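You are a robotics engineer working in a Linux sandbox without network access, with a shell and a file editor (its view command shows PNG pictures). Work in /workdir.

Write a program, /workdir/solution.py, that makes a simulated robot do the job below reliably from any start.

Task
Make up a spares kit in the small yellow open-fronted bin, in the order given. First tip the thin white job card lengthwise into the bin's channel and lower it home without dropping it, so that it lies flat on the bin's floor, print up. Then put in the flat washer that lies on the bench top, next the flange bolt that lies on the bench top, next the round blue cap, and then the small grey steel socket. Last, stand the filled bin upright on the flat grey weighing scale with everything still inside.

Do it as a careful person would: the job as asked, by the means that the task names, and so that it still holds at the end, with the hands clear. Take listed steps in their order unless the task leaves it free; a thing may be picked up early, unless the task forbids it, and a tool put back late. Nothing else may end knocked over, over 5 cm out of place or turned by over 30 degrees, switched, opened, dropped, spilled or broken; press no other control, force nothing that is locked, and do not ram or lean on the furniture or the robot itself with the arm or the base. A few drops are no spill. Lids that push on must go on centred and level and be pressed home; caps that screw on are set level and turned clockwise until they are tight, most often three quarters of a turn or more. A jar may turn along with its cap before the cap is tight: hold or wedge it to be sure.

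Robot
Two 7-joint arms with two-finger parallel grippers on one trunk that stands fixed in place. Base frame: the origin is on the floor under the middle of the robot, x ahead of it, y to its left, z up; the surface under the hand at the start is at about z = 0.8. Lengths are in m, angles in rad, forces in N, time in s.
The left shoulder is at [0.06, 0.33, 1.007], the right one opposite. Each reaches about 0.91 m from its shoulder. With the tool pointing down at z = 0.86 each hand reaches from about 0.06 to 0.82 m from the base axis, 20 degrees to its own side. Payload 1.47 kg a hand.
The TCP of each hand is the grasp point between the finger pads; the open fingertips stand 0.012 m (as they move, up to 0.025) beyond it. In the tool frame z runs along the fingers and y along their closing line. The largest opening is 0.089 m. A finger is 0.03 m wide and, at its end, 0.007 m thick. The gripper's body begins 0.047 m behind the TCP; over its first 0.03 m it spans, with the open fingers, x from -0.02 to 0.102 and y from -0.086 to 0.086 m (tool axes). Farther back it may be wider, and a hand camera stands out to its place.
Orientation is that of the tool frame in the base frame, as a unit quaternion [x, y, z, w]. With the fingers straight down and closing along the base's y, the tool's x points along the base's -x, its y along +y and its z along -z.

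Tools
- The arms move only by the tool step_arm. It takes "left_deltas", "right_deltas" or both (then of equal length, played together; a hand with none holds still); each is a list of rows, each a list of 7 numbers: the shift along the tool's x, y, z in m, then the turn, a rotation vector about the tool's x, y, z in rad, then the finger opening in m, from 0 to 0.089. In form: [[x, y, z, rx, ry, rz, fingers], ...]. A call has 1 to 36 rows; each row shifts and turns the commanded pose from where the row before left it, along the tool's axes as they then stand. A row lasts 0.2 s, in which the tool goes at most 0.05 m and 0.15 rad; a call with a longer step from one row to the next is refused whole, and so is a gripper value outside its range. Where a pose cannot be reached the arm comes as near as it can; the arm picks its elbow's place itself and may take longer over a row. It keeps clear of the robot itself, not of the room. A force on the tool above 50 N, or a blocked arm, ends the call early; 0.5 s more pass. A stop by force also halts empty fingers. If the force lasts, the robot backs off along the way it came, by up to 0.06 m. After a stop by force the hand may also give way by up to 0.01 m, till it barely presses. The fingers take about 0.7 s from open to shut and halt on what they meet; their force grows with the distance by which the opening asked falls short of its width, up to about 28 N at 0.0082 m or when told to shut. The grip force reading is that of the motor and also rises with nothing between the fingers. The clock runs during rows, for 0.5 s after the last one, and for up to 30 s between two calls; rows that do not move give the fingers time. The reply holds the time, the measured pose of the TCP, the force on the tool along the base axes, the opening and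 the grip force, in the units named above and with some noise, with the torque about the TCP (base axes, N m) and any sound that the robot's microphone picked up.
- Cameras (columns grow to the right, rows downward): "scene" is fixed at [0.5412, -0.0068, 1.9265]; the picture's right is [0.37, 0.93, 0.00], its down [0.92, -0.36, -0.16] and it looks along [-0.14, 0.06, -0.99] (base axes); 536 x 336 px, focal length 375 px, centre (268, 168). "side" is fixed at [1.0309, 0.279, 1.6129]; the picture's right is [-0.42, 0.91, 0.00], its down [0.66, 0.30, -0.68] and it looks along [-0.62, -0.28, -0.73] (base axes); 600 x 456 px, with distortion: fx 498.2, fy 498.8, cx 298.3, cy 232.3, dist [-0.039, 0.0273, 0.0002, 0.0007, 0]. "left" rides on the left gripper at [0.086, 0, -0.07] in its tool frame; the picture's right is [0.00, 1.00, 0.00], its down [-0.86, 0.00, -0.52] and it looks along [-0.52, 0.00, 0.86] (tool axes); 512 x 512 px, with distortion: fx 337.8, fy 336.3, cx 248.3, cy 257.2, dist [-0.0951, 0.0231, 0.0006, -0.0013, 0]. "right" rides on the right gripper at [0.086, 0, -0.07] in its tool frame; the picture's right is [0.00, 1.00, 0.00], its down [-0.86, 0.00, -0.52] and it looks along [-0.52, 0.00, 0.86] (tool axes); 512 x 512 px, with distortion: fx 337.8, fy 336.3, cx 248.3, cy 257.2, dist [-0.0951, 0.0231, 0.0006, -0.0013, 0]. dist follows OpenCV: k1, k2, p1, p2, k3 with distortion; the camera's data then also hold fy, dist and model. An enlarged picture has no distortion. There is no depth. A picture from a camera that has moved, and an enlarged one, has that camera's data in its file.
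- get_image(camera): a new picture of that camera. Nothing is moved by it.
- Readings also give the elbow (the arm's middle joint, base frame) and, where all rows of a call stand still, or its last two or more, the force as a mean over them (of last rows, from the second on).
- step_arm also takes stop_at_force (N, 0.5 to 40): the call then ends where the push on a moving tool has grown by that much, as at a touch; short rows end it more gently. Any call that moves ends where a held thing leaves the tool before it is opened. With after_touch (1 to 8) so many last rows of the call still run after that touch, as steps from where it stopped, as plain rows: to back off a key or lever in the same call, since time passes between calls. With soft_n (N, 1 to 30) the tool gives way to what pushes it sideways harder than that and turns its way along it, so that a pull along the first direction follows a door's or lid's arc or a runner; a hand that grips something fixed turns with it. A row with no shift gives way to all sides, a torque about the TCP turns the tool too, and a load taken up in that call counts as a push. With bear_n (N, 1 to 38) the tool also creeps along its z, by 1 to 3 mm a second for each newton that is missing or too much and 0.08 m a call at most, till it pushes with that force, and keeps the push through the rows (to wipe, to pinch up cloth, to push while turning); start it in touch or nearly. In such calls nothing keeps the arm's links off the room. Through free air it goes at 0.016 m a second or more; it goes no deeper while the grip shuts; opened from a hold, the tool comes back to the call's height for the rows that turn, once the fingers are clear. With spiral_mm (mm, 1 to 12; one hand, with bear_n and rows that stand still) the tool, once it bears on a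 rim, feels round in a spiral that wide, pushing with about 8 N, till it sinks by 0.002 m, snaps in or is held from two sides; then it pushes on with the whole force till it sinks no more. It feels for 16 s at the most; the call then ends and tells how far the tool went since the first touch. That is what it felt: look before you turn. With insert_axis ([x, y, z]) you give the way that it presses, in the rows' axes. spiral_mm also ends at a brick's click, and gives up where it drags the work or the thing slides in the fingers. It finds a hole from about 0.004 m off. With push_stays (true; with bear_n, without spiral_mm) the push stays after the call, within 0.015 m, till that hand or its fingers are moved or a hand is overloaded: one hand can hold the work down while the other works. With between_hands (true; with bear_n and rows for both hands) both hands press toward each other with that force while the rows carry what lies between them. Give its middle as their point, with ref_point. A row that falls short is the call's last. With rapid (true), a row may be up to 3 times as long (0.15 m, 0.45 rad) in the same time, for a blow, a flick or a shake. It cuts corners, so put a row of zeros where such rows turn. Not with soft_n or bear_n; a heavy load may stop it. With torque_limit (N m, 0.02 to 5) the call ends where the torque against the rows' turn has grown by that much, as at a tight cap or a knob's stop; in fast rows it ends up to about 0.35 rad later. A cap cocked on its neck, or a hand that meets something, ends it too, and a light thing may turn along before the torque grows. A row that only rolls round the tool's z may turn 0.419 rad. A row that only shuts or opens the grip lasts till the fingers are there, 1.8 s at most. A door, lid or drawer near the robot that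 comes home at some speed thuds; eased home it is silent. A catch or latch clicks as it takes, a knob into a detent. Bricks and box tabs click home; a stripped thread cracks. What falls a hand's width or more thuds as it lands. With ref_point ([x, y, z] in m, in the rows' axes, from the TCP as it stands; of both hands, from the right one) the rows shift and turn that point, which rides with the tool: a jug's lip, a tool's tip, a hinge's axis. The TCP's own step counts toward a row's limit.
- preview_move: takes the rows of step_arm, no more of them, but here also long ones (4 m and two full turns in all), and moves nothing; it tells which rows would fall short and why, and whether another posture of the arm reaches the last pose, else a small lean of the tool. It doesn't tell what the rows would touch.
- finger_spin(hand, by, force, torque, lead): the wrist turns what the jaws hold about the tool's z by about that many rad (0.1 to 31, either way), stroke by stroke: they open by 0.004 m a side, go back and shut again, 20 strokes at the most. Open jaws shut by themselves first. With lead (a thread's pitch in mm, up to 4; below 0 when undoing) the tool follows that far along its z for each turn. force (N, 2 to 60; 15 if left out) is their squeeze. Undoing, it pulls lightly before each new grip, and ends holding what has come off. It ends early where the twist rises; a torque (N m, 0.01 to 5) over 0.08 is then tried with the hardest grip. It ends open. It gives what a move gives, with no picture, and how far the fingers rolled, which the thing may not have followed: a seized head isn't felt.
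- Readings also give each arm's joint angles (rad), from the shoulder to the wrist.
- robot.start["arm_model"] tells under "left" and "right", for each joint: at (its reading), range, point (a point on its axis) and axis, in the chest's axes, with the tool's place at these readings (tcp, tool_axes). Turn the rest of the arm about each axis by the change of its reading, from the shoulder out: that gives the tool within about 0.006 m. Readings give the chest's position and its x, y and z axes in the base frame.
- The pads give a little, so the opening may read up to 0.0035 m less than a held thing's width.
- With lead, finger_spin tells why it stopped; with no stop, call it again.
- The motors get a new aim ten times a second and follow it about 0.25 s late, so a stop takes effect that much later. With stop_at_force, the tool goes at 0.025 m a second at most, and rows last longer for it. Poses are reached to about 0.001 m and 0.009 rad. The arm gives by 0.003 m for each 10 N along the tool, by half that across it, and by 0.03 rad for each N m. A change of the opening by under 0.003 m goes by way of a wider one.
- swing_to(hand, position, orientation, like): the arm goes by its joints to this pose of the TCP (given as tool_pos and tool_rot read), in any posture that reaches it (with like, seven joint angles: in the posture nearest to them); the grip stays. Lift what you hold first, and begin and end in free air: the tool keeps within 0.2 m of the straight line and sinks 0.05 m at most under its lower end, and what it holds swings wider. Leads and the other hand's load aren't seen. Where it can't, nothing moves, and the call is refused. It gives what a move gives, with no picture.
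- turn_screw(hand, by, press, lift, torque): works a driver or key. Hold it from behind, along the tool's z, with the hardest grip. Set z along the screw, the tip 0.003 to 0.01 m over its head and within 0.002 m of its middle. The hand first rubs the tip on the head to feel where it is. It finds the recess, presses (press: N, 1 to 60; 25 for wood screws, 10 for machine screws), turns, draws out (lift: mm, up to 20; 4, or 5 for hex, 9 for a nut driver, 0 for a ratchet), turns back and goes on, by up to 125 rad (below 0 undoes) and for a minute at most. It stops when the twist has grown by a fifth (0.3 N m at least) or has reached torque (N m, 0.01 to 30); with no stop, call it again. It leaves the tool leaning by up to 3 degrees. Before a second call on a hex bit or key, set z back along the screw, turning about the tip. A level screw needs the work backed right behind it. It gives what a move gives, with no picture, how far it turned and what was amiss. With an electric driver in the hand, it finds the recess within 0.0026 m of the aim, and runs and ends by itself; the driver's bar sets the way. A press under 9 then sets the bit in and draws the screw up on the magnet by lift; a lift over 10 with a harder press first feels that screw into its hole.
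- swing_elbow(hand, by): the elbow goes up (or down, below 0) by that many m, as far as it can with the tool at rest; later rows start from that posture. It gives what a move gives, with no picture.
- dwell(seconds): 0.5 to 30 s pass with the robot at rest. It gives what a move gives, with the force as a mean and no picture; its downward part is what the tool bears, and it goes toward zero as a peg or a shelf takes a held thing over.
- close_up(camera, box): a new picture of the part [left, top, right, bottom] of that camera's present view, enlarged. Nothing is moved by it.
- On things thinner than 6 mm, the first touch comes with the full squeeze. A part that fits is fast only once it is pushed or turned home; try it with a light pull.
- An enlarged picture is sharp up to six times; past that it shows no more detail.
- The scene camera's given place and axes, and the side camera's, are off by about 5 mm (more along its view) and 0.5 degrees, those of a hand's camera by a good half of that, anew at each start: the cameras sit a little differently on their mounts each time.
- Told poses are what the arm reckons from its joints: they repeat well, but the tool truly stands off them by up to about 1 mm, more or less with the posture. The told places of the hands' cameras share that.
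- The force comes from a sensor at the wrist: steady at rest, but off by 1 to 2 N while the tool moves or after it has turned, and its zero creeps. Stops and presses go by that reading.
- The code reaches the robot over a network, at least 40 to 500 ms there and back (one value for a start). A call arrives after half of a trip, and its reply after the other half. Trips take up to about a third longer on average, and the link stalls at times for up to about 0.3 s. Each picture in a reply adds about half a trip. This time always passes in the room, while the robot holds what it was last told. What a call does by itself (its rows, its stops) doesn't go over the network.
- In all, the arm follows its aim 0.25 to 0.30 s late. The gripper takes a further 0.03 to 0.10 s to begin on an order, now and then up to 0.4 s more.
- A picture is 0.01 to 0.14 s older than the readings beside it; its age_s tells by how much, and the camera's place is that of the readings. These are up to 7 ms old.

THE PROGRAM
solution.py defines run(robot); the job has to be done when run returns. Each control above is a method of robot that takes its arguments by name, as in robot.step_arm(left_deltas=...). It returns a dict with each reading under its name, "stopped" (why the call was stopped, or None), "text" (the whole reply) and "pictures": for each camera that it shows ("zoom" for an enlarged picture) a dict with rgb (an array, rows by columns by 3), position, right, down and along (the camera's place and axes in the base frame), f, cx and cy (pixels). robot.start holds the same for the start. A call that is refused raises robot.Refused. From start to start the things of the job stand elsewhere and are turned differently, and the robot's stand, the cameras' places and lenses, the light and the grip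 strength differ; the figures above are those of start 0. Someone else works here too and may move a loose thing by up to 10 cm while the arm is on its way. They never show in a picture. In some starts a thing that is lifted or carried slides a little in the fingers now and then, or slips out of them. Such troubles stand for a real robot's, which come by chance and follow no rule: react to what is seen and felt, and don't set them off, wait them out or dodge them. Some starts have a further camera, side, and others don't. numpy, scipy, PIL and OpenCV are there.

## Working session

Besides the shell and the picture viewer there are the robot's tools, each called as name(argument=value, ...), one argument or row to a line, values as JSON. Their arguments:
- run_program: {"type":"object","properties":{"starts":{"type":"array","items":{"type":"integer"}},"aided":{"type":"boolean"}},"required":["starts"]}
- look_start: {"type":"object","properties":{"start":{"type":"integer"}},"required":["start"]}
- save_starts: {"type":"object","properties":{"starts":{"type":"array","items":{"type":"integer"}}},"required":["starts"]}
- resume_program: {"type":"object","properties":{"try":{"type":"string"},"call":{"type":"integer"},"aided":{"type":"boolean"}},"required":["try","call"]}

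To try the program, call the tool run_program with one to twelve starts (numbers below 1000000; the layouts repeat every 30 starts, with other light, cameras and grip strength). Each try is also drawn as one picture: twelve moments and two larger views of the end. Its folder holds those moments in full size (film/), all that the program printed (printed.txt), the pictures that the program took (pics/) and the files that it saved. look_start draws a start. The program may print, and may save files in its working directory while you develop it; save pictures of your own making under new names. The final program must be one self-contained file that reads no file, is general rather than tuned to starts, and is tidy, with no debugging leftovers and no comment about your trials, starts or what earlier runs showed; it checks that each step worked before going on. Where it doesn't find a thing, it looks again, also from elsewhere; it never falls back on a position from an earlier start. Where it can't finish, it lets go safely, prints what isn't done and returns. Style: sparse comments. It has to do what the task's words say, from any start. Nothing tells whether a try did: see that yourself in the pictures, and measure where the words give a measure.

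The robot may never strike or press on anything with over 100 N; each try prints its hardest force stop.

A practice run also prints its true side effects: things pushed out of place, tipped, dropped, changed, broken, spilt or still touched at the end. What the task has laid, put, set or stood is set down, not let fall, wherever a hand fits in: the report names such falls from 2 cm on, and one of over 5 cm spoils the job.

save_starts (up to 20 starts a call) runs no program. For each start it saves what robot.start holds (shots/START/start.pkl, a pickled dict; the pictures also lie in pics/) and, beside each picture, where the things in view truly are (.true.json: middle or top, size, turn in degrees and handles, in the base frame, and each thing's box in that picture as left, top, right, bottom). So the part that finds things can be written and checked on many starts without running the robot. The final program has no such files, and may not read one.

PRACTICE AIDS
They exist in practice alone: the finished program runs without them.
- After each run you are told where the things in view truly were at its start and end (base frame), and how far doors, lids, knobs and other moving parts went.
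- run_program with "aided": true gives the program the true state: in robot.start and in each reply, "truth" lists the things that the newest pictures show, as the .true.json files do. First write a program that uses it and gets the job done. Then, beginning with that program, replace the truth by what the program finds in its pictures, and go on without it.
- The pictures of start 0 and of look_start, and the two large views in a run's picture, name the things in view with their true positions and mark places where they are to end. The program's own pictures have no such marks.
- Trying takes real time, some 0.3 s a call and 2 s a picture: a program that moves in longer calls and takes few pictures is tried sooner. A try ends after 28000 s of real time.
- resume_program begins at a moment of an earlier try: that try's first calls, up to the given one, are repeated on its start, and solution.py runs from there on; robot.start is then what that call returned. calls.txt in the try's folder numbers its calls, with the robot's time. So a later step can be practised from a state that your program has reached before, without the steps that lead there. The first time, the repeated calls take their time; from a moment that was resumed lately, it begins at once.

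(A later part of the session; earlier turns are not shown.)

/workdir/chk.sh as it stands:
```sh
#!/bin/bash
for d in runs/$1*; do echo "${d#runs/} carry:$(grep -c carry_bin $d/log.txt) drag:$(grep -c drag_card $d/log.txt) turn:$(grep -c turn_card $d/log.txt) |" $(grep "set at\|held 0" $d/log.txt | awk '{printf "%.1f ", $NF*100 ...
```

run_program(
  starts=[45,46,48,50,52,53,54],
  aided=true,
)

```text
start 45: the program ran to its end; ended at 558 s after 300 calls; force stops 0; side effects: none; picture: runs/030_start45/film.png
truly, at the start (base frame, m): job card middle [0.467, 0.125, 0.8], turned 47.0 degrees; small bolt bin top [0.624, 0.013, 0.804], turned -5.0 degrees; washer middle [0.581, 0.165, 0.801], turned 109.0 degrees; flange bolt middle [0.452, -0.063, 0.808], turned -98.0 degrees; new breather cap middle [0.642, 0.161, 0.808], turned -98.0 degrees; socket middle [0.544, 0.248, 0.814], turned 61.0 degrees; small bolt bin middle [0.624, 0.011, 0.837], turned -5.0 degrees; bench scale middle [0.524, -0.351, 0.809], turned -72.0 degrees; bench scale tare button middle [0.46, -0.43, 0.819], slid to -0.0 (shut 0.0, open 0.002)
truly, at the end (base frame, m): job card middle [0.536, -0.35, 0.822], turned 5.0 degrees; small bolt bin top [0.526, -0.35, 0.822], turned -85.0 degrees; washer middle [0.487, -0.333, 0.823], turned -9.0 degrees; flange bolt middle [0.54, -0.364, 0.83], turned -175.0 degrees; new breather cap middle [0.492, -0.373, 0.83], turned -110.0 degrees; socket middle [0.519, -0.329, 0.836], turned -55.0 degrees; small bolt bin middle [0.524, -0.35, 0.855], turned -85.0 degrees; bench scale middle [0.524, -0.351, 0.809], turned -72.0 degrees; bench scale tare button middle [0.46, -0.43, 0.819], slid to -0.0 (shut 0.0, open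 0.002)
truly, parts that move: bench scale tare button slides from 0 (shut) to 2 (open) mm: -0 at the start, -0 to -0 on the way, -0 at the end; nutrunner trigger slides from 0 (shut) to 4 (open) mm: -0 at the start, -0 to -0 on the way, -0 at the end; left bench drawer slides from 0 (shut) to 380 (open) mm: 0 at the start, 0 to 0 on the way, 0 at the end

start 46: the program ran to its end; ended at 525 s after 287 calls; force stops 0; side effects: none; picture: runs/030_start46/film.png
truly, at the start (base frame, m): job card middle [0.412, 0.477, 0.8], turned -131.0 degrees; small bolt bin top [0.681, 0.172, 0.804], turned -78.0 degrees; washer middle [0.492, 0.16, 0.801], turned 87.0 degrees; flange bolt middle [0.349, 0.065, 0.808], turned 151.0 degrees; new breather cap middle [0.442, 0.167, 0.808], turned 43.0 degrees; socket middle [0.629, 0.475, 0.814], turned 25.0 degrees; small bolt bin middle [0.679, 0.171, 0.837], turned -78.0 degrees; bench scale middle [0.439, -0.108, 0.809], turned -157.0 degrees; bench scale tare button middle [0.355, -0.05, 0.819], slid to -0.0 (shut 0.0, open 0.002); rubber stamp middle [0.63, -0.165, 0.839], turned -90.0 degrees; sponge middle [0.7, 0.05, 0.816]
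truly, at the end (base frame, m): job card middle [0.439, -0.096, 0.822], turned -81.0 degrees; small bolt bin top [0.439, -0.106, 0.822], turned 9.0 degrees; washer middle [0.423, -0.148, 0.823], turned -52.0 degrees; flange bolt middle [0.449, -0.092, 0.83], turned -81.0 degrees; new breather cap middle [0.463, -0.139, 0.83], turned 128.0 degrees; socket middle [0.418, -0.115, 0.836], turned 69.0 degrees; small bolt bin middle [0.439, -0.108, 0.855], turned 9.0 degrees; bench scale middle [0.439, -0.108, 0.809], turned -157.0 degrees
truly, parts that move: bench scale tare button slides from 0 (shut) to 2 (open) mm: -0 at the start, -0 to -0 on the way, -0 at the end; nutrunner trigger slides from 0 (shut) to 4 (open) mm: -0 at the start, -0 to -0 on the way, -0 at the end; left bench drawer slides from 0 (shut) to 380 (open) mm: 0 at the start, 0 to 0 on the way, 0 at the end

start 48: the program ran to its end; ended at 533 s after 296 calls; force stops 0; side effects: none; picture: runs/030_start48/film.png
truly, at the start (base frame, m): job card middle [0.365, 0.603, 0.8], turned 49.0 degrees; small bolt bin top [0.498, 0.165, 0.804], turned 26.0 degrees; washer middle [0.343, 0.235, 0.801], turned -155.0 degrees; flange bolt middle [0.465, 0.302, 0.808], turned 79.0 degrees; new breather cap middle [0.609, 0.474, 0.808], turned -80.0 degrees; socket middle [0.448, 0.372, 0.814], turned 111.0 degrees; small bolt bin middle [0.499, 0.163, 0.837], turned 26.0 degrees; bench scale middle [0.402, -0.07, 0.809], turned -109.0 degrees; bench scale tare button middle [0.303, -0.094, 0.819], slid to -0.0 (shut 0.0, open 0.002); rubber stamp middle [0.58, -0.115, 0.839], turned -90.0 degrees; sponge middle [0.65, 0.05, 0.816]
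truly, at the end (base frame, m): job card middle [0.413, -0.078, 0.822], turned -31.0 degrees; small bolt bin top [0.406, -0.072, 0.822], turned -121.0 degrees; washer middle [0.383, -0.036, 0.823], turned 59.0 degrees; flange bolt middle [0.41, -0.091, 0.83], turned 149.0 degrees; new breather cap middle [0.364, -0.073, 0.83], turned 8.0 degrees; socket middle [0.413, -0.052, 0.836], turned 18.0 degrees; small bolt bin middle [0.404, -0.071, 0.855], turned -121.0 degrees; bench scale middle [0.402, -0.07, 0.809], turned -109.0 degrees
truly, parts that move: bench scale tare button slides from 0 (shut) to 2 (open) mm: -0 at the start, -0 to -0 on the way, -0 at the end; nutrunner trigger slides from 0 (shut) to 4 (open) mm: -0 at the start, -0 to -0 on the way, -0 at the end; left bench drawer slides from 0 (shut) to 380 (open) mm: 0 at the start, 0 to 0 on the way, 0 at the end

start 50: the program ran to its end; ended at 628 s after 324 calls; force stops 0; side effects: none; picture: runs/030_start50/film.png
truly, at the start (base frame, m): job card middle [0.584, 0.301, 0.8], turned 80.0 degrees; small bolt bin top [0.58, 0.0, 0.804], turned 180.0 degrees; washer middle [0.618, -0.142, 0.801], turned -77.0 degrees; flange bolt middle [0.491, 0.113, 0.808], turned -87.0 degrees; new breather cap middle [0.58, 0.207, 0.808], turned 19.0 degrees; socket middle [0.663, 0.101, 0.814], turned -19.0 degrees; small bolt bin middle [0.58, 0.002, 0.837], turned 180.0 degrees; bench scale middle [0.436, -0.373, 0.809], turned -45.0 degrees
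truly, at the end (base frame, m): job card middle [0.429, -0.38, 0.822], turned -147.0 degrees; small bolt bin top [0.436, -0.373, 0.822], turned 123.0 degrees; washer middle [0.478, -0.37, 0.823], turned -89.0 degrees; flange bolt middle [0.417, -0.37, 0.83], turned 32.0 degrees; new breather cap middle [0.455, -0.336, 0.83], turned 69.0 degrees; socket middle [0.451, -0.389, 0.836], turned -117.0 degrees; small bolt bin middle [0.438, -0.372, 0.855], turned 123.0 degrees; bench scale middle [0.436, -0.373, 0.809], turned -45.0 degrees; bench scale tare button middle [0.414, -0.473, 0.819], slid to -0.0 (shut 0.0, open 0.002)
truly, parts that move: nutrunner trigger slides from 0 (shut) to 4 (open) mm: -0 at the start, -0 to -0 on the way, -0 at the end; bench scale tare button slides from 0 (shut) to 2 (open) mm: -0 at the start, -0 to -0 on the way, -0 at the end; left bench drawer slides from 0 (shut) to 380 (open) mm: 0 at the start, 0 to 0 on the way, 0 at the end

start 52: the program ran to its end; ended at 443 s after 245 calls; force stops 0; side effects: none; picture: runs/030_start52/film.png
truly, at the start (base frame, m): job card middle [0.42, 0.377, 0.8], turned 158.0 degrees; small bolt bin top [0.549, 0.063, 0.804], turned 177.0 degrees; washer middle [0.402, -0.06, 0.801], turned 162.0 degrees; flange bolt middle [0.413, 0.194, 0.808], turned -174.0 degrees; new breather cap middle [0.681, 0.301, 0.808], turned 71.0 degrees; socket middle [0.637, 0.303, 0.814], turned -142.0 degrees; small bolt bin middle [0.549, 0.065, 0.837], turned 177.0 degrees; bench scale middle [0.476, -0.215, 0.809], turned 98.0 degrees; bench scale tare button middle [0.554, -0.149, 0.819], slid to -0.0 (shut 0.0, open 0.002); rubber stamp middle [0.68, -0.215, 0.839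], turned -90.0 degrees
truly, at the end (base frame, m): job card middle [0.488, -0.216, 0.822], turned 174.0 degrees; small bolt bin top [0.477, -0.214, 0.822], turned -95.0 degrees; washer middle [0.441, -0.192, 0.823], turned -69.0 degrees; flange bolt middle [0.489, -0.23, 0.83], turned 175.0 degrees; new breather cap middle [0.439, -0.229, 0.83], turned 157.0 degrees; socket middle [0.473, -0.194, 0.836], turned -95.0 degrees; small bolt bin middle [0.475, -0.214, 0.855], turned -95.0 degrees; bench scale middle [0.476, -0.215, 0.809], turned 98.0 degrees
truly, parts that move: bench scale tare button slides from 0 (shut) to 2 (open) mm: -0 at the start, -0 to -0 on the way, -0 at the end; nutrunner trigger slides from 0 (shut) to 4 (open) mm: -0 at the start, -0 to -0 on the way, -0 at the end; left bench drawer slides from 0 (shut) to 380 (open) mm: 0 at the start, 0 to 0 on the way, 0 at the end

start 53: the program ran to its end; ended at 521 s after 295 calls; force stops 0; side effects: none; picture: runs/030_start53/film.png
truly, at the start (base frame, m): job card middle [0.357, 0.356, 0.8], turned -98.0 degrees; small bolt bin top [0.506, 0.024, 0.804], turned -17.0 degrees; washer middle [0.401, 0.001, 0.801], turned 171.0 degrees; flange bolt middle [0.365, 0.139, 0.808], turned -1.0 degrees; new breather cap middle [0.34, 0.062, 0.808], turned 163.0 degrees; socket middle [0.449, 0.3, 0.814], turned 113.0 degrees; small bolt bin middle [0.505, 0.022, 0.837], turned -17.0 degrees; bench scale middle [0.349, -0.242, 0.809], turned -50.0 degrees; rubber stamp middle [0.548, -0.3, 0.839], turned -90.0 degrees; bench scale tare button middle [0.319, -0.34, 0.819], slid to -0.0 (shut 0.0, open 0.002); sponge middle [0.65, 0.0, 0.816]
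truly, at the end (base frame, m): job card middle [0.359, -0.239, 0.822], turned -153.0 degrees; small bolt bin top [0.35, -0.242, 0.822], turned -63.0 degrees; washer middle [0.306, -0.24, 0.823], turned -63.0 degrees; flange bolt middle [0.368, -0.248, 0.83], turned -153.0 degrees; new breather cap middle [0.327, -0.277, 0.83], turned 116.0 degrees; socket middle [0.336, -0.227, 0.836], turned 57.0 degrees; small bolt bin middle [0.348, -0.243, 0.855], turned -63.0 degrees; bench scale middle [0.349, -0.242, 0.809], turned -50.0 degrees; bench scale tare button middle [0.319, -0.34, 0.819], slid to -0.0 (shut 0.0, open 0.002)
truly, parts that move: bench scale tare button slides from 0 (shut) to 2 (open) mm: -0 at the start, -0 to -0 on the way, -0 at the end; nutrunner trigger slides from 0 (shut) to 4 (open) mm: -0 at the start, -0 to -0 on the way, -0 at the end; left bench drawer slides from 0 (shut) to 380 (open) mm: 0 at the start, 0 to 0 on the way, 0 at the end

start 54: the program ran to its end; ended at 557 s after 308 calls; force stops 0; side effects: none; picture: runs/030_start54/film.png
truly, at the start (base frame, m): job card middle [0.416, 0.36, 0.8], turned -77.0 degrees; small bolt bin top [0.513, 0.2, 0.804], turned -110.0 degrees; washer middle [0.38, 0.102, 0.801], turned -165.0 degrees; flange bolt middle [0.346, 0.05, 0.808], turned -92.0 degrees; new breather cap middle [0.507, 0.094, 0.808], turned -94.0 degrees; socket middle [0.58, 0.379, 0.814], turned -30.0 degrees; small bolt bin middle [0.511, 0.201, 0.837], turned -110.0 degrees; bench scale middle [0.47, -0.207, 0.809], turned -7.0 degrees; rubber stamp middle [0.63, -0.149, 0.839], turned -90.0 degrees; front left nut middle [0.834, 0.462, 0.929], turned -90.0 degrees; old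 breather cap middle [0.848, 0.37, 0.94], turned -90.0 degrees; front right nut middle [0.834, 0.278, 0.929], turned -90.0 degrees; left bench drawer middle [0.494, 0.3, 0.675], slid to 0.0 (shut 0.0, open 0.38); sponge middle [0.7, 0.0, 0.816]; bench scale tare button middle [0.515, -0.299, 0.819], slid to -0.0 (shut 0.0, open 0.002)
truly, at the end (base frame, m): job card middle [0.466, -0.219, 0.822], turned -109.0 degrees; small bolt bin top [0.469, -0.209, 0.822], turned 161.0 degrees; washer middle [0.501, -0.181, 0.823], turned 130.0 degrees; flange bolt middle [0.453, -0.218, 0.83], turned 71.0 degrees; new breather cap middle [0.463, -0.169, 0.83], turned 36.0 degrees; socket middle [0.488, -0.212, 0.836], turned -109.0 degrees; small bolt bin middle [0.47, -0.207, 0.855], turned 161.0 degrees; bench scale middle [0.47, -0.207, 0.809], turned -7.0 degrees
truly, parts that move: left bench drawer slides from 0 (shut) to 380 (open) mm: 0 at the start, 0 to 0 on the way, 0 at the end; bench scale tare button slides from 0 (shut) to 2 (open) mm: -0 at the start, -0 to -0 on the way, -0 at the end; nutrunner trigger slides from 0 (shut) to 4 (open) mm: -0 at the start, -0 to -0 on the way, -0 at the end
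```

```bash
cd /workdir && ls && wc -l src/*.py && cat build.sh && ./chk.sh 030 | head -120
```

```text
__pycache__
base.py
build.sh
calib.pkl
chk.sh
data.py
dev_survey.py
dev_tail.py
e1.py
ed.py
g.py
lib.py
m.py
montage.py
pics
runs
shots
show_truth.py
sl.py
solution.py
src
src_029
start0
t1.py
t2.py
t3.py
v
x1.py
  104 src/10_geometry.py
   85 src/20_kin.py
  170 src/30_arm.py
  152 src/40_view.py
  291 src/50_find.py
  122 src/60_room.py
  171 src/70_plan.py
  446 src/80_job.py
 1541 total
#!/bin/bash
cd /workdir
if [ "$1" = final ]; then cat src/*.py | grep -v '^ *debug(' > solution.py; else cat src/*.py dev_tail.py $1 > solution.py; fi
python3 -m py_compile solution.py
030_start45 carry:3 drag:1 turn:1 | 29.3 0.2 10.1 1.1 26.8 -2.3 19.6 1.3 | (16 0.35 s1.00) (76 0.02 s0.89)
030_start46 carry:2 drag:1 turn:2 | 26.0 0.4 10.0 0.2 27.6 -0.0 17.2 1.2 | (18 0.34 s1.00) (76 0.02 s0.96)
030_start48 carry:2 drag:2 turn:2 | 25.9 0.5 10.1 0.3 26.8 0.7 19.3 0.2 | (18 0.33 s1.00) (77 0.00 s0.84)
030_start50 carry:2 drag:3 turn:2 | 30.0 -0.1 10.0 0.7 27.4 0.8 16.6 0.0 | (11 0.36 s1.00) (76 -0.01 s0.98)
# [161] spot washer  NO [ 0.618 -0.142  0.   ] 0.46 err [0 0]
# [161] spot washer  NO [ 0.618 -0.142  0.   ] 0.46 err [0 0]
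030_start52 carry:1 drag:1 turn:1 | 29.9 0.1 9.9 0.3 27.3 0.6 16.8 0.3 | (17 0.35 s1.00) (71 -0.12 s0.80)
030_start53 carry:1 drag:3 turn:2 | 25.9 0.5 10.0 0.4 27.4 0.8 16.6 -0.2 | (19 0.33 s1.00) (76 0.03 s0.99)
030_start54 carry:2 drag:3 turn:2 | 29.9 0.6 10.0 1.0 27.2 0.5 19.6 -0.7 | (19 0.33 s1.00) (76 0.01 s0.98)
# [50] spot card  NO [0.439 0.423 0.316] 0.0 err [-47  12] -90d
```

```bash
cd /workdir && cat src/10_geometry.py src/20_kin.py src/30_arm.py
```

```text
"""Make up the spares kit in the yellow bin and stand the bin on the scale."""
import collections
import itertools

import cv2
import numpy as np
from scipy import ndimage
from scipy.optimize import least_squares
from scipy.spatial.transform import Rotation

UP = np.array([0.0, 0.0, 1.0])
DOWN = np.diag([-1.0, 1.0, -1.0])
BENCH = 0.8
CLEAR = BENCH + 0.16
OPEN = 0.089
HANDS = ("left", "right")
CAMERA = np.array([0.086, 0.0, -0.07])

CARD_L, CARD_W = 0.127, 0.076
# The bin's own y runs from its open front to its back wall.
BIN_HALF = np.array([0.0485, 0.0805])
BIN_FRONT, BIN_BACK = -0.075, 0.0765
BIN_FLOOR, BIN_LIP, BIN_RIM = 0.004, 0.036, 0.075
SCALE_HALF, SCALE_TOP = np.array([0.085, 0.110]), 0.018


class Failed(Exception):
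    """A step of the job can't be done."""


class Retry(Exception):
    """This attempt at a step went wrong, but another may work."""


# What a hand holds: the opening below which it is lost, its outline in the tool frame, and where it was taken.
Load = collections.namedtuple("Load", "name width outline origin")


def unit(v):
    v = np.asarray(v, float)
    return v / np.linalg.norm(v, axis=-1, keepdims=True)


def wrap(angle, period=2 * np.pi):
    return (angle + period / 2) % period - period / 2


def turn(rotvec):
    return Rotation.from_rotvec(rotvec).as_matrix()


def rotvec(matrix):
    return Rotation.from_matrix(matrix).as_rotvec()


def rz(angle):
    c, s, zero = np.cos(angle), np.sin(angle), np.zeros_like(angle, float)
    return np.stack([c, -s, zero, s, c, zero, zero, zero, zero + 1], -1).reshape(*np.shape(angle), 3, 3)


def ramp(value, low, high):
    return np.clip((value - low) / (high - low), 0, 1).astype(np.float32)


def at(xy, height):
    """The point at this height over the bench."""
    return np.asarray(xy)[..., [0, 1, 1]] * [1, 1, 0] + UP * (BENCH + height)


def place(pose, points):
    """Points of a thing at a pose (x, y, yaw), given in its own frame; one pose, or one point, or many of both."""
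    pose, points = np.asarray(pose, float), np.asarray(points, float)
    origin = at(pose, 0.0).reshape(*pose.shape[:-1], *[1] * (points.ndim - 1), 3)
    return points @ np.swapaxes(rz(pose[..., 2]), -1, -2) + origin


def tool_frame(yaw, pitch=0.0):
    """Fingers down, the camera looking towards yaw; pitch swings the tips back under the camera."""
    return rz(yaw) @ turn([0.0, pitch, 0.0]) @ DOWN


def yaw_and_lean(rot):
    axis = np.cross(-UP, rot[:, 2])
    lean = axis / np.sinc(np.arccos(np.clip(-rot[2, 2], -1, 1)) / np.pi)
    upright = turn(-lean) @ rot
    return np.arctan2(-upright[1, 0], -upright[0, 0]), lean


def tip_reach(opening):
    """How far the fingertips stand beyond the TCP."""
    return float(np.interp(opening, [0, 0.015, 0.03, 0.045, 0.06, 0.07, 0.08, 0.089],
                           [0.0243, 0.0252, 0.0251, 0.0238, 0.0211, 0.0188, 0.0159, 0.0123]))


def hand_points(opening):
    """Points over the underside of the hand, in the tool frame."""
    tip, half = tip_reach(opening), opening / 2
    finger = [(0, 0), (0.007, 0), (0.013, 0.008), (0.02, 0.036), (0.033, 0.046), (0.046, 0.054)]
    points = [(x, side * (half + y), tip - z) for x in (-0.015, -0.005, 0.005, 0.015) for side in (-1, 1) for y, z in finger]
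    points += [(x, y, -0.047) for x in (-0.022, 0.022) for y in (-0.05, -0.025, 0, 0.025, 0.05)]
    points += [(x, y, -0.05) for x in (0.05, 0.075, 0.102) for y in (-0.022, 0, 0.022)]
    points += [(-0.062, y, -0.075) for y in (-0.025, 0, 0.025)]
    points += [(0.06 * np.cos(a), 0.06 * np.sin(a), z) for a in np.arange(8) * np.pi / 4 for z in (-0.11, -0.17)]
    return np.array(points)
class Kinematics:
    """One arm's joints, for batches of poses."""

    def __init__(self, start, hand):
        model = start["arm_model"][hand]
        chest = np.array(start["chest axes"], float).T
        origin = np.array(start["chest position"], float)
        self.zero = np.array(model["at"], float)
        self.low, self.high = np.array(model["range"], float).T
        self.points = np.array(model["point"]) @ chest.T + origin
        self.axes = unit(np.array(model["axis"]) @ chest.T)
        self.tcp = chest @ np.array(model["tcp"]) + origin
        self.tool = Rotation.from_matrix(chest @ np.array(model["tool_axes"]).T).as_matrix()
        self.cross = np.array([np.cross(np.eye(3), a) for a in self.axes])
        self.side = np.sign(self.points[0, 1])

    def forward(self, q):
        rot = np.tile(np.eye(3), (len(q), 1, 1))
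        shift = np.zeros((len(q), 3))
        points, axes = np.empty((2, len(q), 7, 3))
        for j, k in enumerate(self.cross):
            points[:, j] = rot @ self.points[j] + shift
            axes[:, j] = rot @ self.axes[j]
            a = (q[:, j] - self.zero[j])[:, None, None]
            rot = rot @ (np.eye(3) + np.sin(a) * k + (1 - np.cos(a)) * (k @ k))
            shift = points[:, j] - rot @ self.points[j]
        return rot @ self.tcp + shift, rot @ self.tool, points, axes

    def follow(self, q, pos, rot, rounds, relax=0.0):
        """Joints near q that reach the poses, and the miss. The last joint is left unbounded."""
        q = np.array(q, float)
        for i in range(rounds):
            p, r, points, axes = self.forward(q)
            miss = np.hstack([pos - p, 0.3 * rotvec(rot @ r.transpose(0, 2, 1))])
            jac = np.concatenate([np.cross(axes, p[:, None] - points), 0.3 * axes], 2)
            drift = np.zeros_like(q)
            if i < rounds - 4:
                drift[:, [2, 4]] = -relax * q[:, [2, 4]]
            wanted = miss - np.einsum("nji,nj->ni", jac, drift)
            square = jac.transpose(0, 2, 1) @ jac + 4e-4 * np.eye(6)
            step = drift + (jac @ np.linalg.solve(square, wanted[..., None]))[..., 0]
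            q += step / np.maximum(1, np.abs(step).max(1, keepdims=True) / 0.4)
            q[:, :6] = np.clip(q[:, :6], self.low[:6], self.high[:6])
        return q, np.linalg.norm(miss, axis=1)

    def natural(self, pos, rot):
        """Elbow-up joints for the poses, and the miss."""
        wrist = pos - 0.24 * rot[:, :, 2] - self.points[0]
        q = np.tile([0.0, 0.0, 0.0, 1.6, 0.0, 1.6, 0.0], (len(pos), 1))
        ahead = self.forward(q[:1])[0][0] - self.points[0]
        bearing = np.arctan2(wrist[:, 1], wrist[:, 0]) - np.arctan2(ahead[1], ahead[0])
        q[:, 0] = wrap(bearing * self.axes[0, 2])
        _, r, _, axes = self.forward(q)
        q[:, 6] = np.einsum("ni,ni->n", rotvec(rot @ r.transpose(0, 2, 1)), axes[:, 6])
        q, miss = self.follow(q, pos, rot, 30, relax=0.15)
        q[:, 6] = wrap(q[:, 6])
        return q, miss

    def path_strain(self, pos, rot):
        """For paths along the first axis: 0 if easy, a few near the joints' limits, 100 out of reach."""
        shape = np.broadcast_shapes(np.shape(pos)[:-1], np.shape(rot)[:-2])
        pos, rot = np.broadcast_to(pos, (*shape, 3)).reshape(-1, 3), np.broadcast_to(rot, (*shape, 3, 3)).reshape(-1, 3, 3)
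        wrist = pos - 0.247 * rot[:, :, 2]
        cost, roll = np.full(len(pos), 100.0), np.zeros(len(pos))
        near = np.linalg.norm(wrist - self.points[0], axis=1) < 0.73
        if near.any():
            q, miss = self.natural(pos[near], rot[near])
            slack = np.minimum(q - self.low, self.high - q)
            posts = np.array([[0.0, 0.0], self.points[0, :2] * [1, -1], self.points[0, :2]])
            body = np.stack([pos, wrist, pos + rot @ CAMERA], 1)[near, :, None, :2]
            cost[near] = (100 * (miss > 0.002) + 4 * ramp(q[:, 3], 0.85, 0.35) + 8 * ramp(slack[:, 6], 0.5, 0.0) ** 2
                          + 4 * ramp(slack[:, :6], 0.3, 0.0).sum(1)
                          + 8 * ramp(np.linalg.norm(body - posts, axis=-1).min((1, 2)), 0.19, 0.12))
            roll[near] = q[:, 6]
        return cost.reshape(shape).max(0) + 100 * (np.ptp(roll.reshape(shape), axis=0) > np.pi)

    def strain(self, pos, rot):
        """The strain of coming down to these poses."""
        pos = np.broadcast_to(pos, np.broadcast_shapes(np.shape(pos), np.shape(rot)[:-1]))
        return self.path_strain(np.array([pos, pos + UP * np.maximum(CLEAR - pos[..., 2:], 0)]), rot)

    def stretch(self, xy):
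        """A quick guess at the strain of working there with the fingers down."""
        radius = np.linalg.norm(xy[..., :2] - self.points[0, :2], axis=-1)
        return 100 * (ramp(radius, 0.25, 0.19) ** 2 + ramp(radius, 0.68, 0.76) ** 2)


class Arm:
    """Moves one arm; `readings` is shared by both."""

    def __init__(self, robot, readings, hand):
        self.robot, self.readings, self.hand = robot, readings, hand
        self.joints = Kinematics(robot.start, hand)
        self.side = self.joints.side
        self.opening = OPEN
        self.load = None
        self.mount = np.zeros(6)

    def read(self, name):
        return np.array(self.readings[f"{self.hand}_{name}"], float)

    def pose(self):
        return self.read("tool_pos"), Rotation.from_quat(self.read("tool_rot")).as_matrix()

    def send(self, rows, **options):
        reply = self.robot.step_arm(**{f"{self.hand}_deltas": rows}, **options)
        self.readings.update(reply)
        self.opening = rows[-1][6]
        self.check_load()
        return reply["stopped"]

    def check_load(self):
        if self.load and self.read("grip_width") < self.load.width:
            raise Retry(f"the {self.load.name} slipped out of the fingers")

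    def take(self, name, outline):
        pos, rot = self.pose()
        self.load = Load(name, (self.read("grip_width") + self.opening) / 2, (outline - pos) @ rot, (pos, rot))

    def still(self, count):
        return [[0.0] * 6 + [self.opening]] * count

    def rows(self, poses, step, spin):
        here, frame = self.pose()
        rows = []
        for pos, rot in poses:
            twist = rotvec(frame.T @ rot)
            count = int(max(np.linalg.norm(pos - here) / step, np.linalg.norm(twist) / spin)) + 1
            for i in range(count):
                shift = (frame @ turn(twist * i / count)).T @ (pos - here)
                rows.append([*(shift / count).tolist(), *(twist / count).tolist(), self.opening])
            here, frame = pos, rot
        return rows

    def move(self, poses, step=0.04, spin=0.14, **options):
        """Go through the poses in straight lines; tells why it stopped early, if it did."""
        rows = self.rows(poses, step, spin)
        for i in range(0, len(rows), 36):
            stopped = self.send(rows[i:i + 36], **options)
            if stopped:
                return stopped
        return None

    def shift(self, by, step=0.02, **options):
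        pos, rot = self.pose()
        return self.move([(pos + by, rot)], step, **options)

    def grip(self, opening, rows=1):
        self.load, self.opening = None, float(opening)
        self.send(self.still(rows))
        return float(self.read("grip_width"))

    def holds(self):
        return self.read("grip_width") > self.opening + 0.0012 and self.read("grip_force") > 4

    def nip(self, opening):
        """Close along the bench until the grip is just firm; a hard squeeze would ride up over a thin rim."""
        self.send(self.still(3), bear_n=3)
        for self.opening in opening - np.array([0.0, 0.002, 0.004]):
            self.send(self.still(5), bear_n=3)
            if self.holds():
                break
        return float(self.read("grip_width"))

    def rise(self, height=CLEAR):
        """Straight up; if that fails, away from the wrist's stop and from the end of the arm's reach."""
        for attempt in range(5):
            pos, rot = self.pose()
            if pos[2] > height - 0.003:
                return
            roll, out = self.read("joint angles")[6], (pos - self.joints.points[0]) * [1, 1, 0]
            if attempt > 1 and abs(roll) > self.joints.high[6] - 0.05:
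                rot = rot @ rz(-np.copysign(0.2, roll))
            if attempt > 1 and np.linalg.norm(out) > 0.6:
                pos -= 0.03 * unit(out)
            self.move([(at(pos, height - BENCH), rot)], 0.02)
        raise Failed(f"the {self.hand} hand can't rise")

    def lower(self, pos, rot, force=5.0, step=0.005):
        """Feel along a straight line; tells how far short of its end something was met."""
        short = np.inf
        while self.move([(pos, rot)], step, stop_at_force=force):
            before, short = short, float(np.linalg.norm(self.pose()[0] - pos))
            # The force reading drifts, so a touch counts only when it comes twice.
            if short > before - 0.001:
                return short
            step = min(step, 0.002)
        return 0.0

    def route(self, pos, rot, height):
        """Poses up, across at this TCP height and down, turning the way the wrist allows."""
        here, frame = self.pose()
        start, end = [np.array([*p[:2], max(p[2], height)]) for p in (here, pos)]
        (yaw0, lean0), (yaw1, lean1) = yaw_and_lean(frame), yaw_and_lean(rot)
        shoulder = self.joints.points[0, :2]
        keep_off = min(0.3, *(np.linalg.norm(p[:2] - shoulder) for p in (start, end)))
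        short = wrap(yaw1 - yaw0)
        routes = []
        for swing in (short, short - np.copysign(2 * np.pi, short)):
            count = int(max(np.linalg.norm(end - start) / 0.035,
                            (abs(swing) + np.linalg.norm(lean1 - lean0)) / 0.135)) + 1
            poses = [(start, frame)]
            for t in np.arange(1, count + 1) / count:
                point = start + t * (end - start)
                out = point[:2] - shoulder
                point[:2] = shoulder + unit(out) * max(np.linalg.norm(out), keep_off)
                poses.append((point, turn(lean0 + t * (lean1 - lean0)) @ tool_frame(yaw0 + t * swing)))
            q = self.read("joint angles")[None]
            for point, orientation in poses + [(pos, rot)]:
                q, _ = self.joints.follow(q, point[None], orientation[None], 3)
            routes.append((abs(q[0, 6]), poses))
            if abs(q[0, 6]) < self.joints.high[6]:
                break
        return min(routes, key=lambda r: r[0])[1] + [(pos, rot)]

    def twist(self, pos, rot):
        """A small cost for how far the wrist has to roll to get to these poses."""
        return 0.12 * np.abs(self.joints.natural(pos, rot)[0][:, 6] - self.read("joint angles")[6])

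    def is_at(self, pos, rot):
        here, frame = self.pose()
        return np.linalg.norm(here - pos) < 0.005 and np.linalg.norm(rotvec(frame.T @ rot)) < 0.04

    def straighten(self, pos, rot):
        """Take the elbow-up posture at this pose; straight moves let the elbow wander off."""
        like = np.clip(self.joints.natural(pos[None], rot[None])[0][0], self.joints.low, self.joints.high)
        if np.abs(like - self.read("joint angles")).max() > 0.2 or not self.is_at(pos, rot):
            try:
                self.readings.update(self.robot.swing_to(hand=self.hand, position=pos.tolist(), like=like.tolist(),
                                                         orientation=Rotation.from_matrix(rot).as_quat().tolist()))
            except self.robot.Refused:
                self.readings.update(self.robot.swing_elbow(hand=self.hand, by=0.2))
            self.check_load()

    def travel(self, pos, rot, height=CLEAR):
        level = self.load and self.load.name == "bin"
        for _ in range(3):
            *across, goal = self.route(pos, rot, height)
            self.rise(min(height, CLEAR))
            if not self.move(across) and self.pose()[0][2] > CLEAR - 0.01 and not level:
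                self.straighten(*across[-1])
            if self.is_at(*across[-1]) and not self.is_at(*goal):
                self.move([goal])
            if self.is_at(*goal):
                return
            height = max(height, CLEAR) + 0.03
        raise Retry(f"the {self.hand} hand can't get where it should")

    def look(self, past_load=True):
        picture = self.robot.get_image(camera=self.hand)["pictures"][self.hand]
        pos, rot = self.pose()
        hidden = [*finger_outlines(float(self.read("grip_width")))]
        if self.load and past_load:
            hidden.append(self.load.outline)
        return View(picture, self.mount, [piece @ rot.T + pos for piece in hidden])
```

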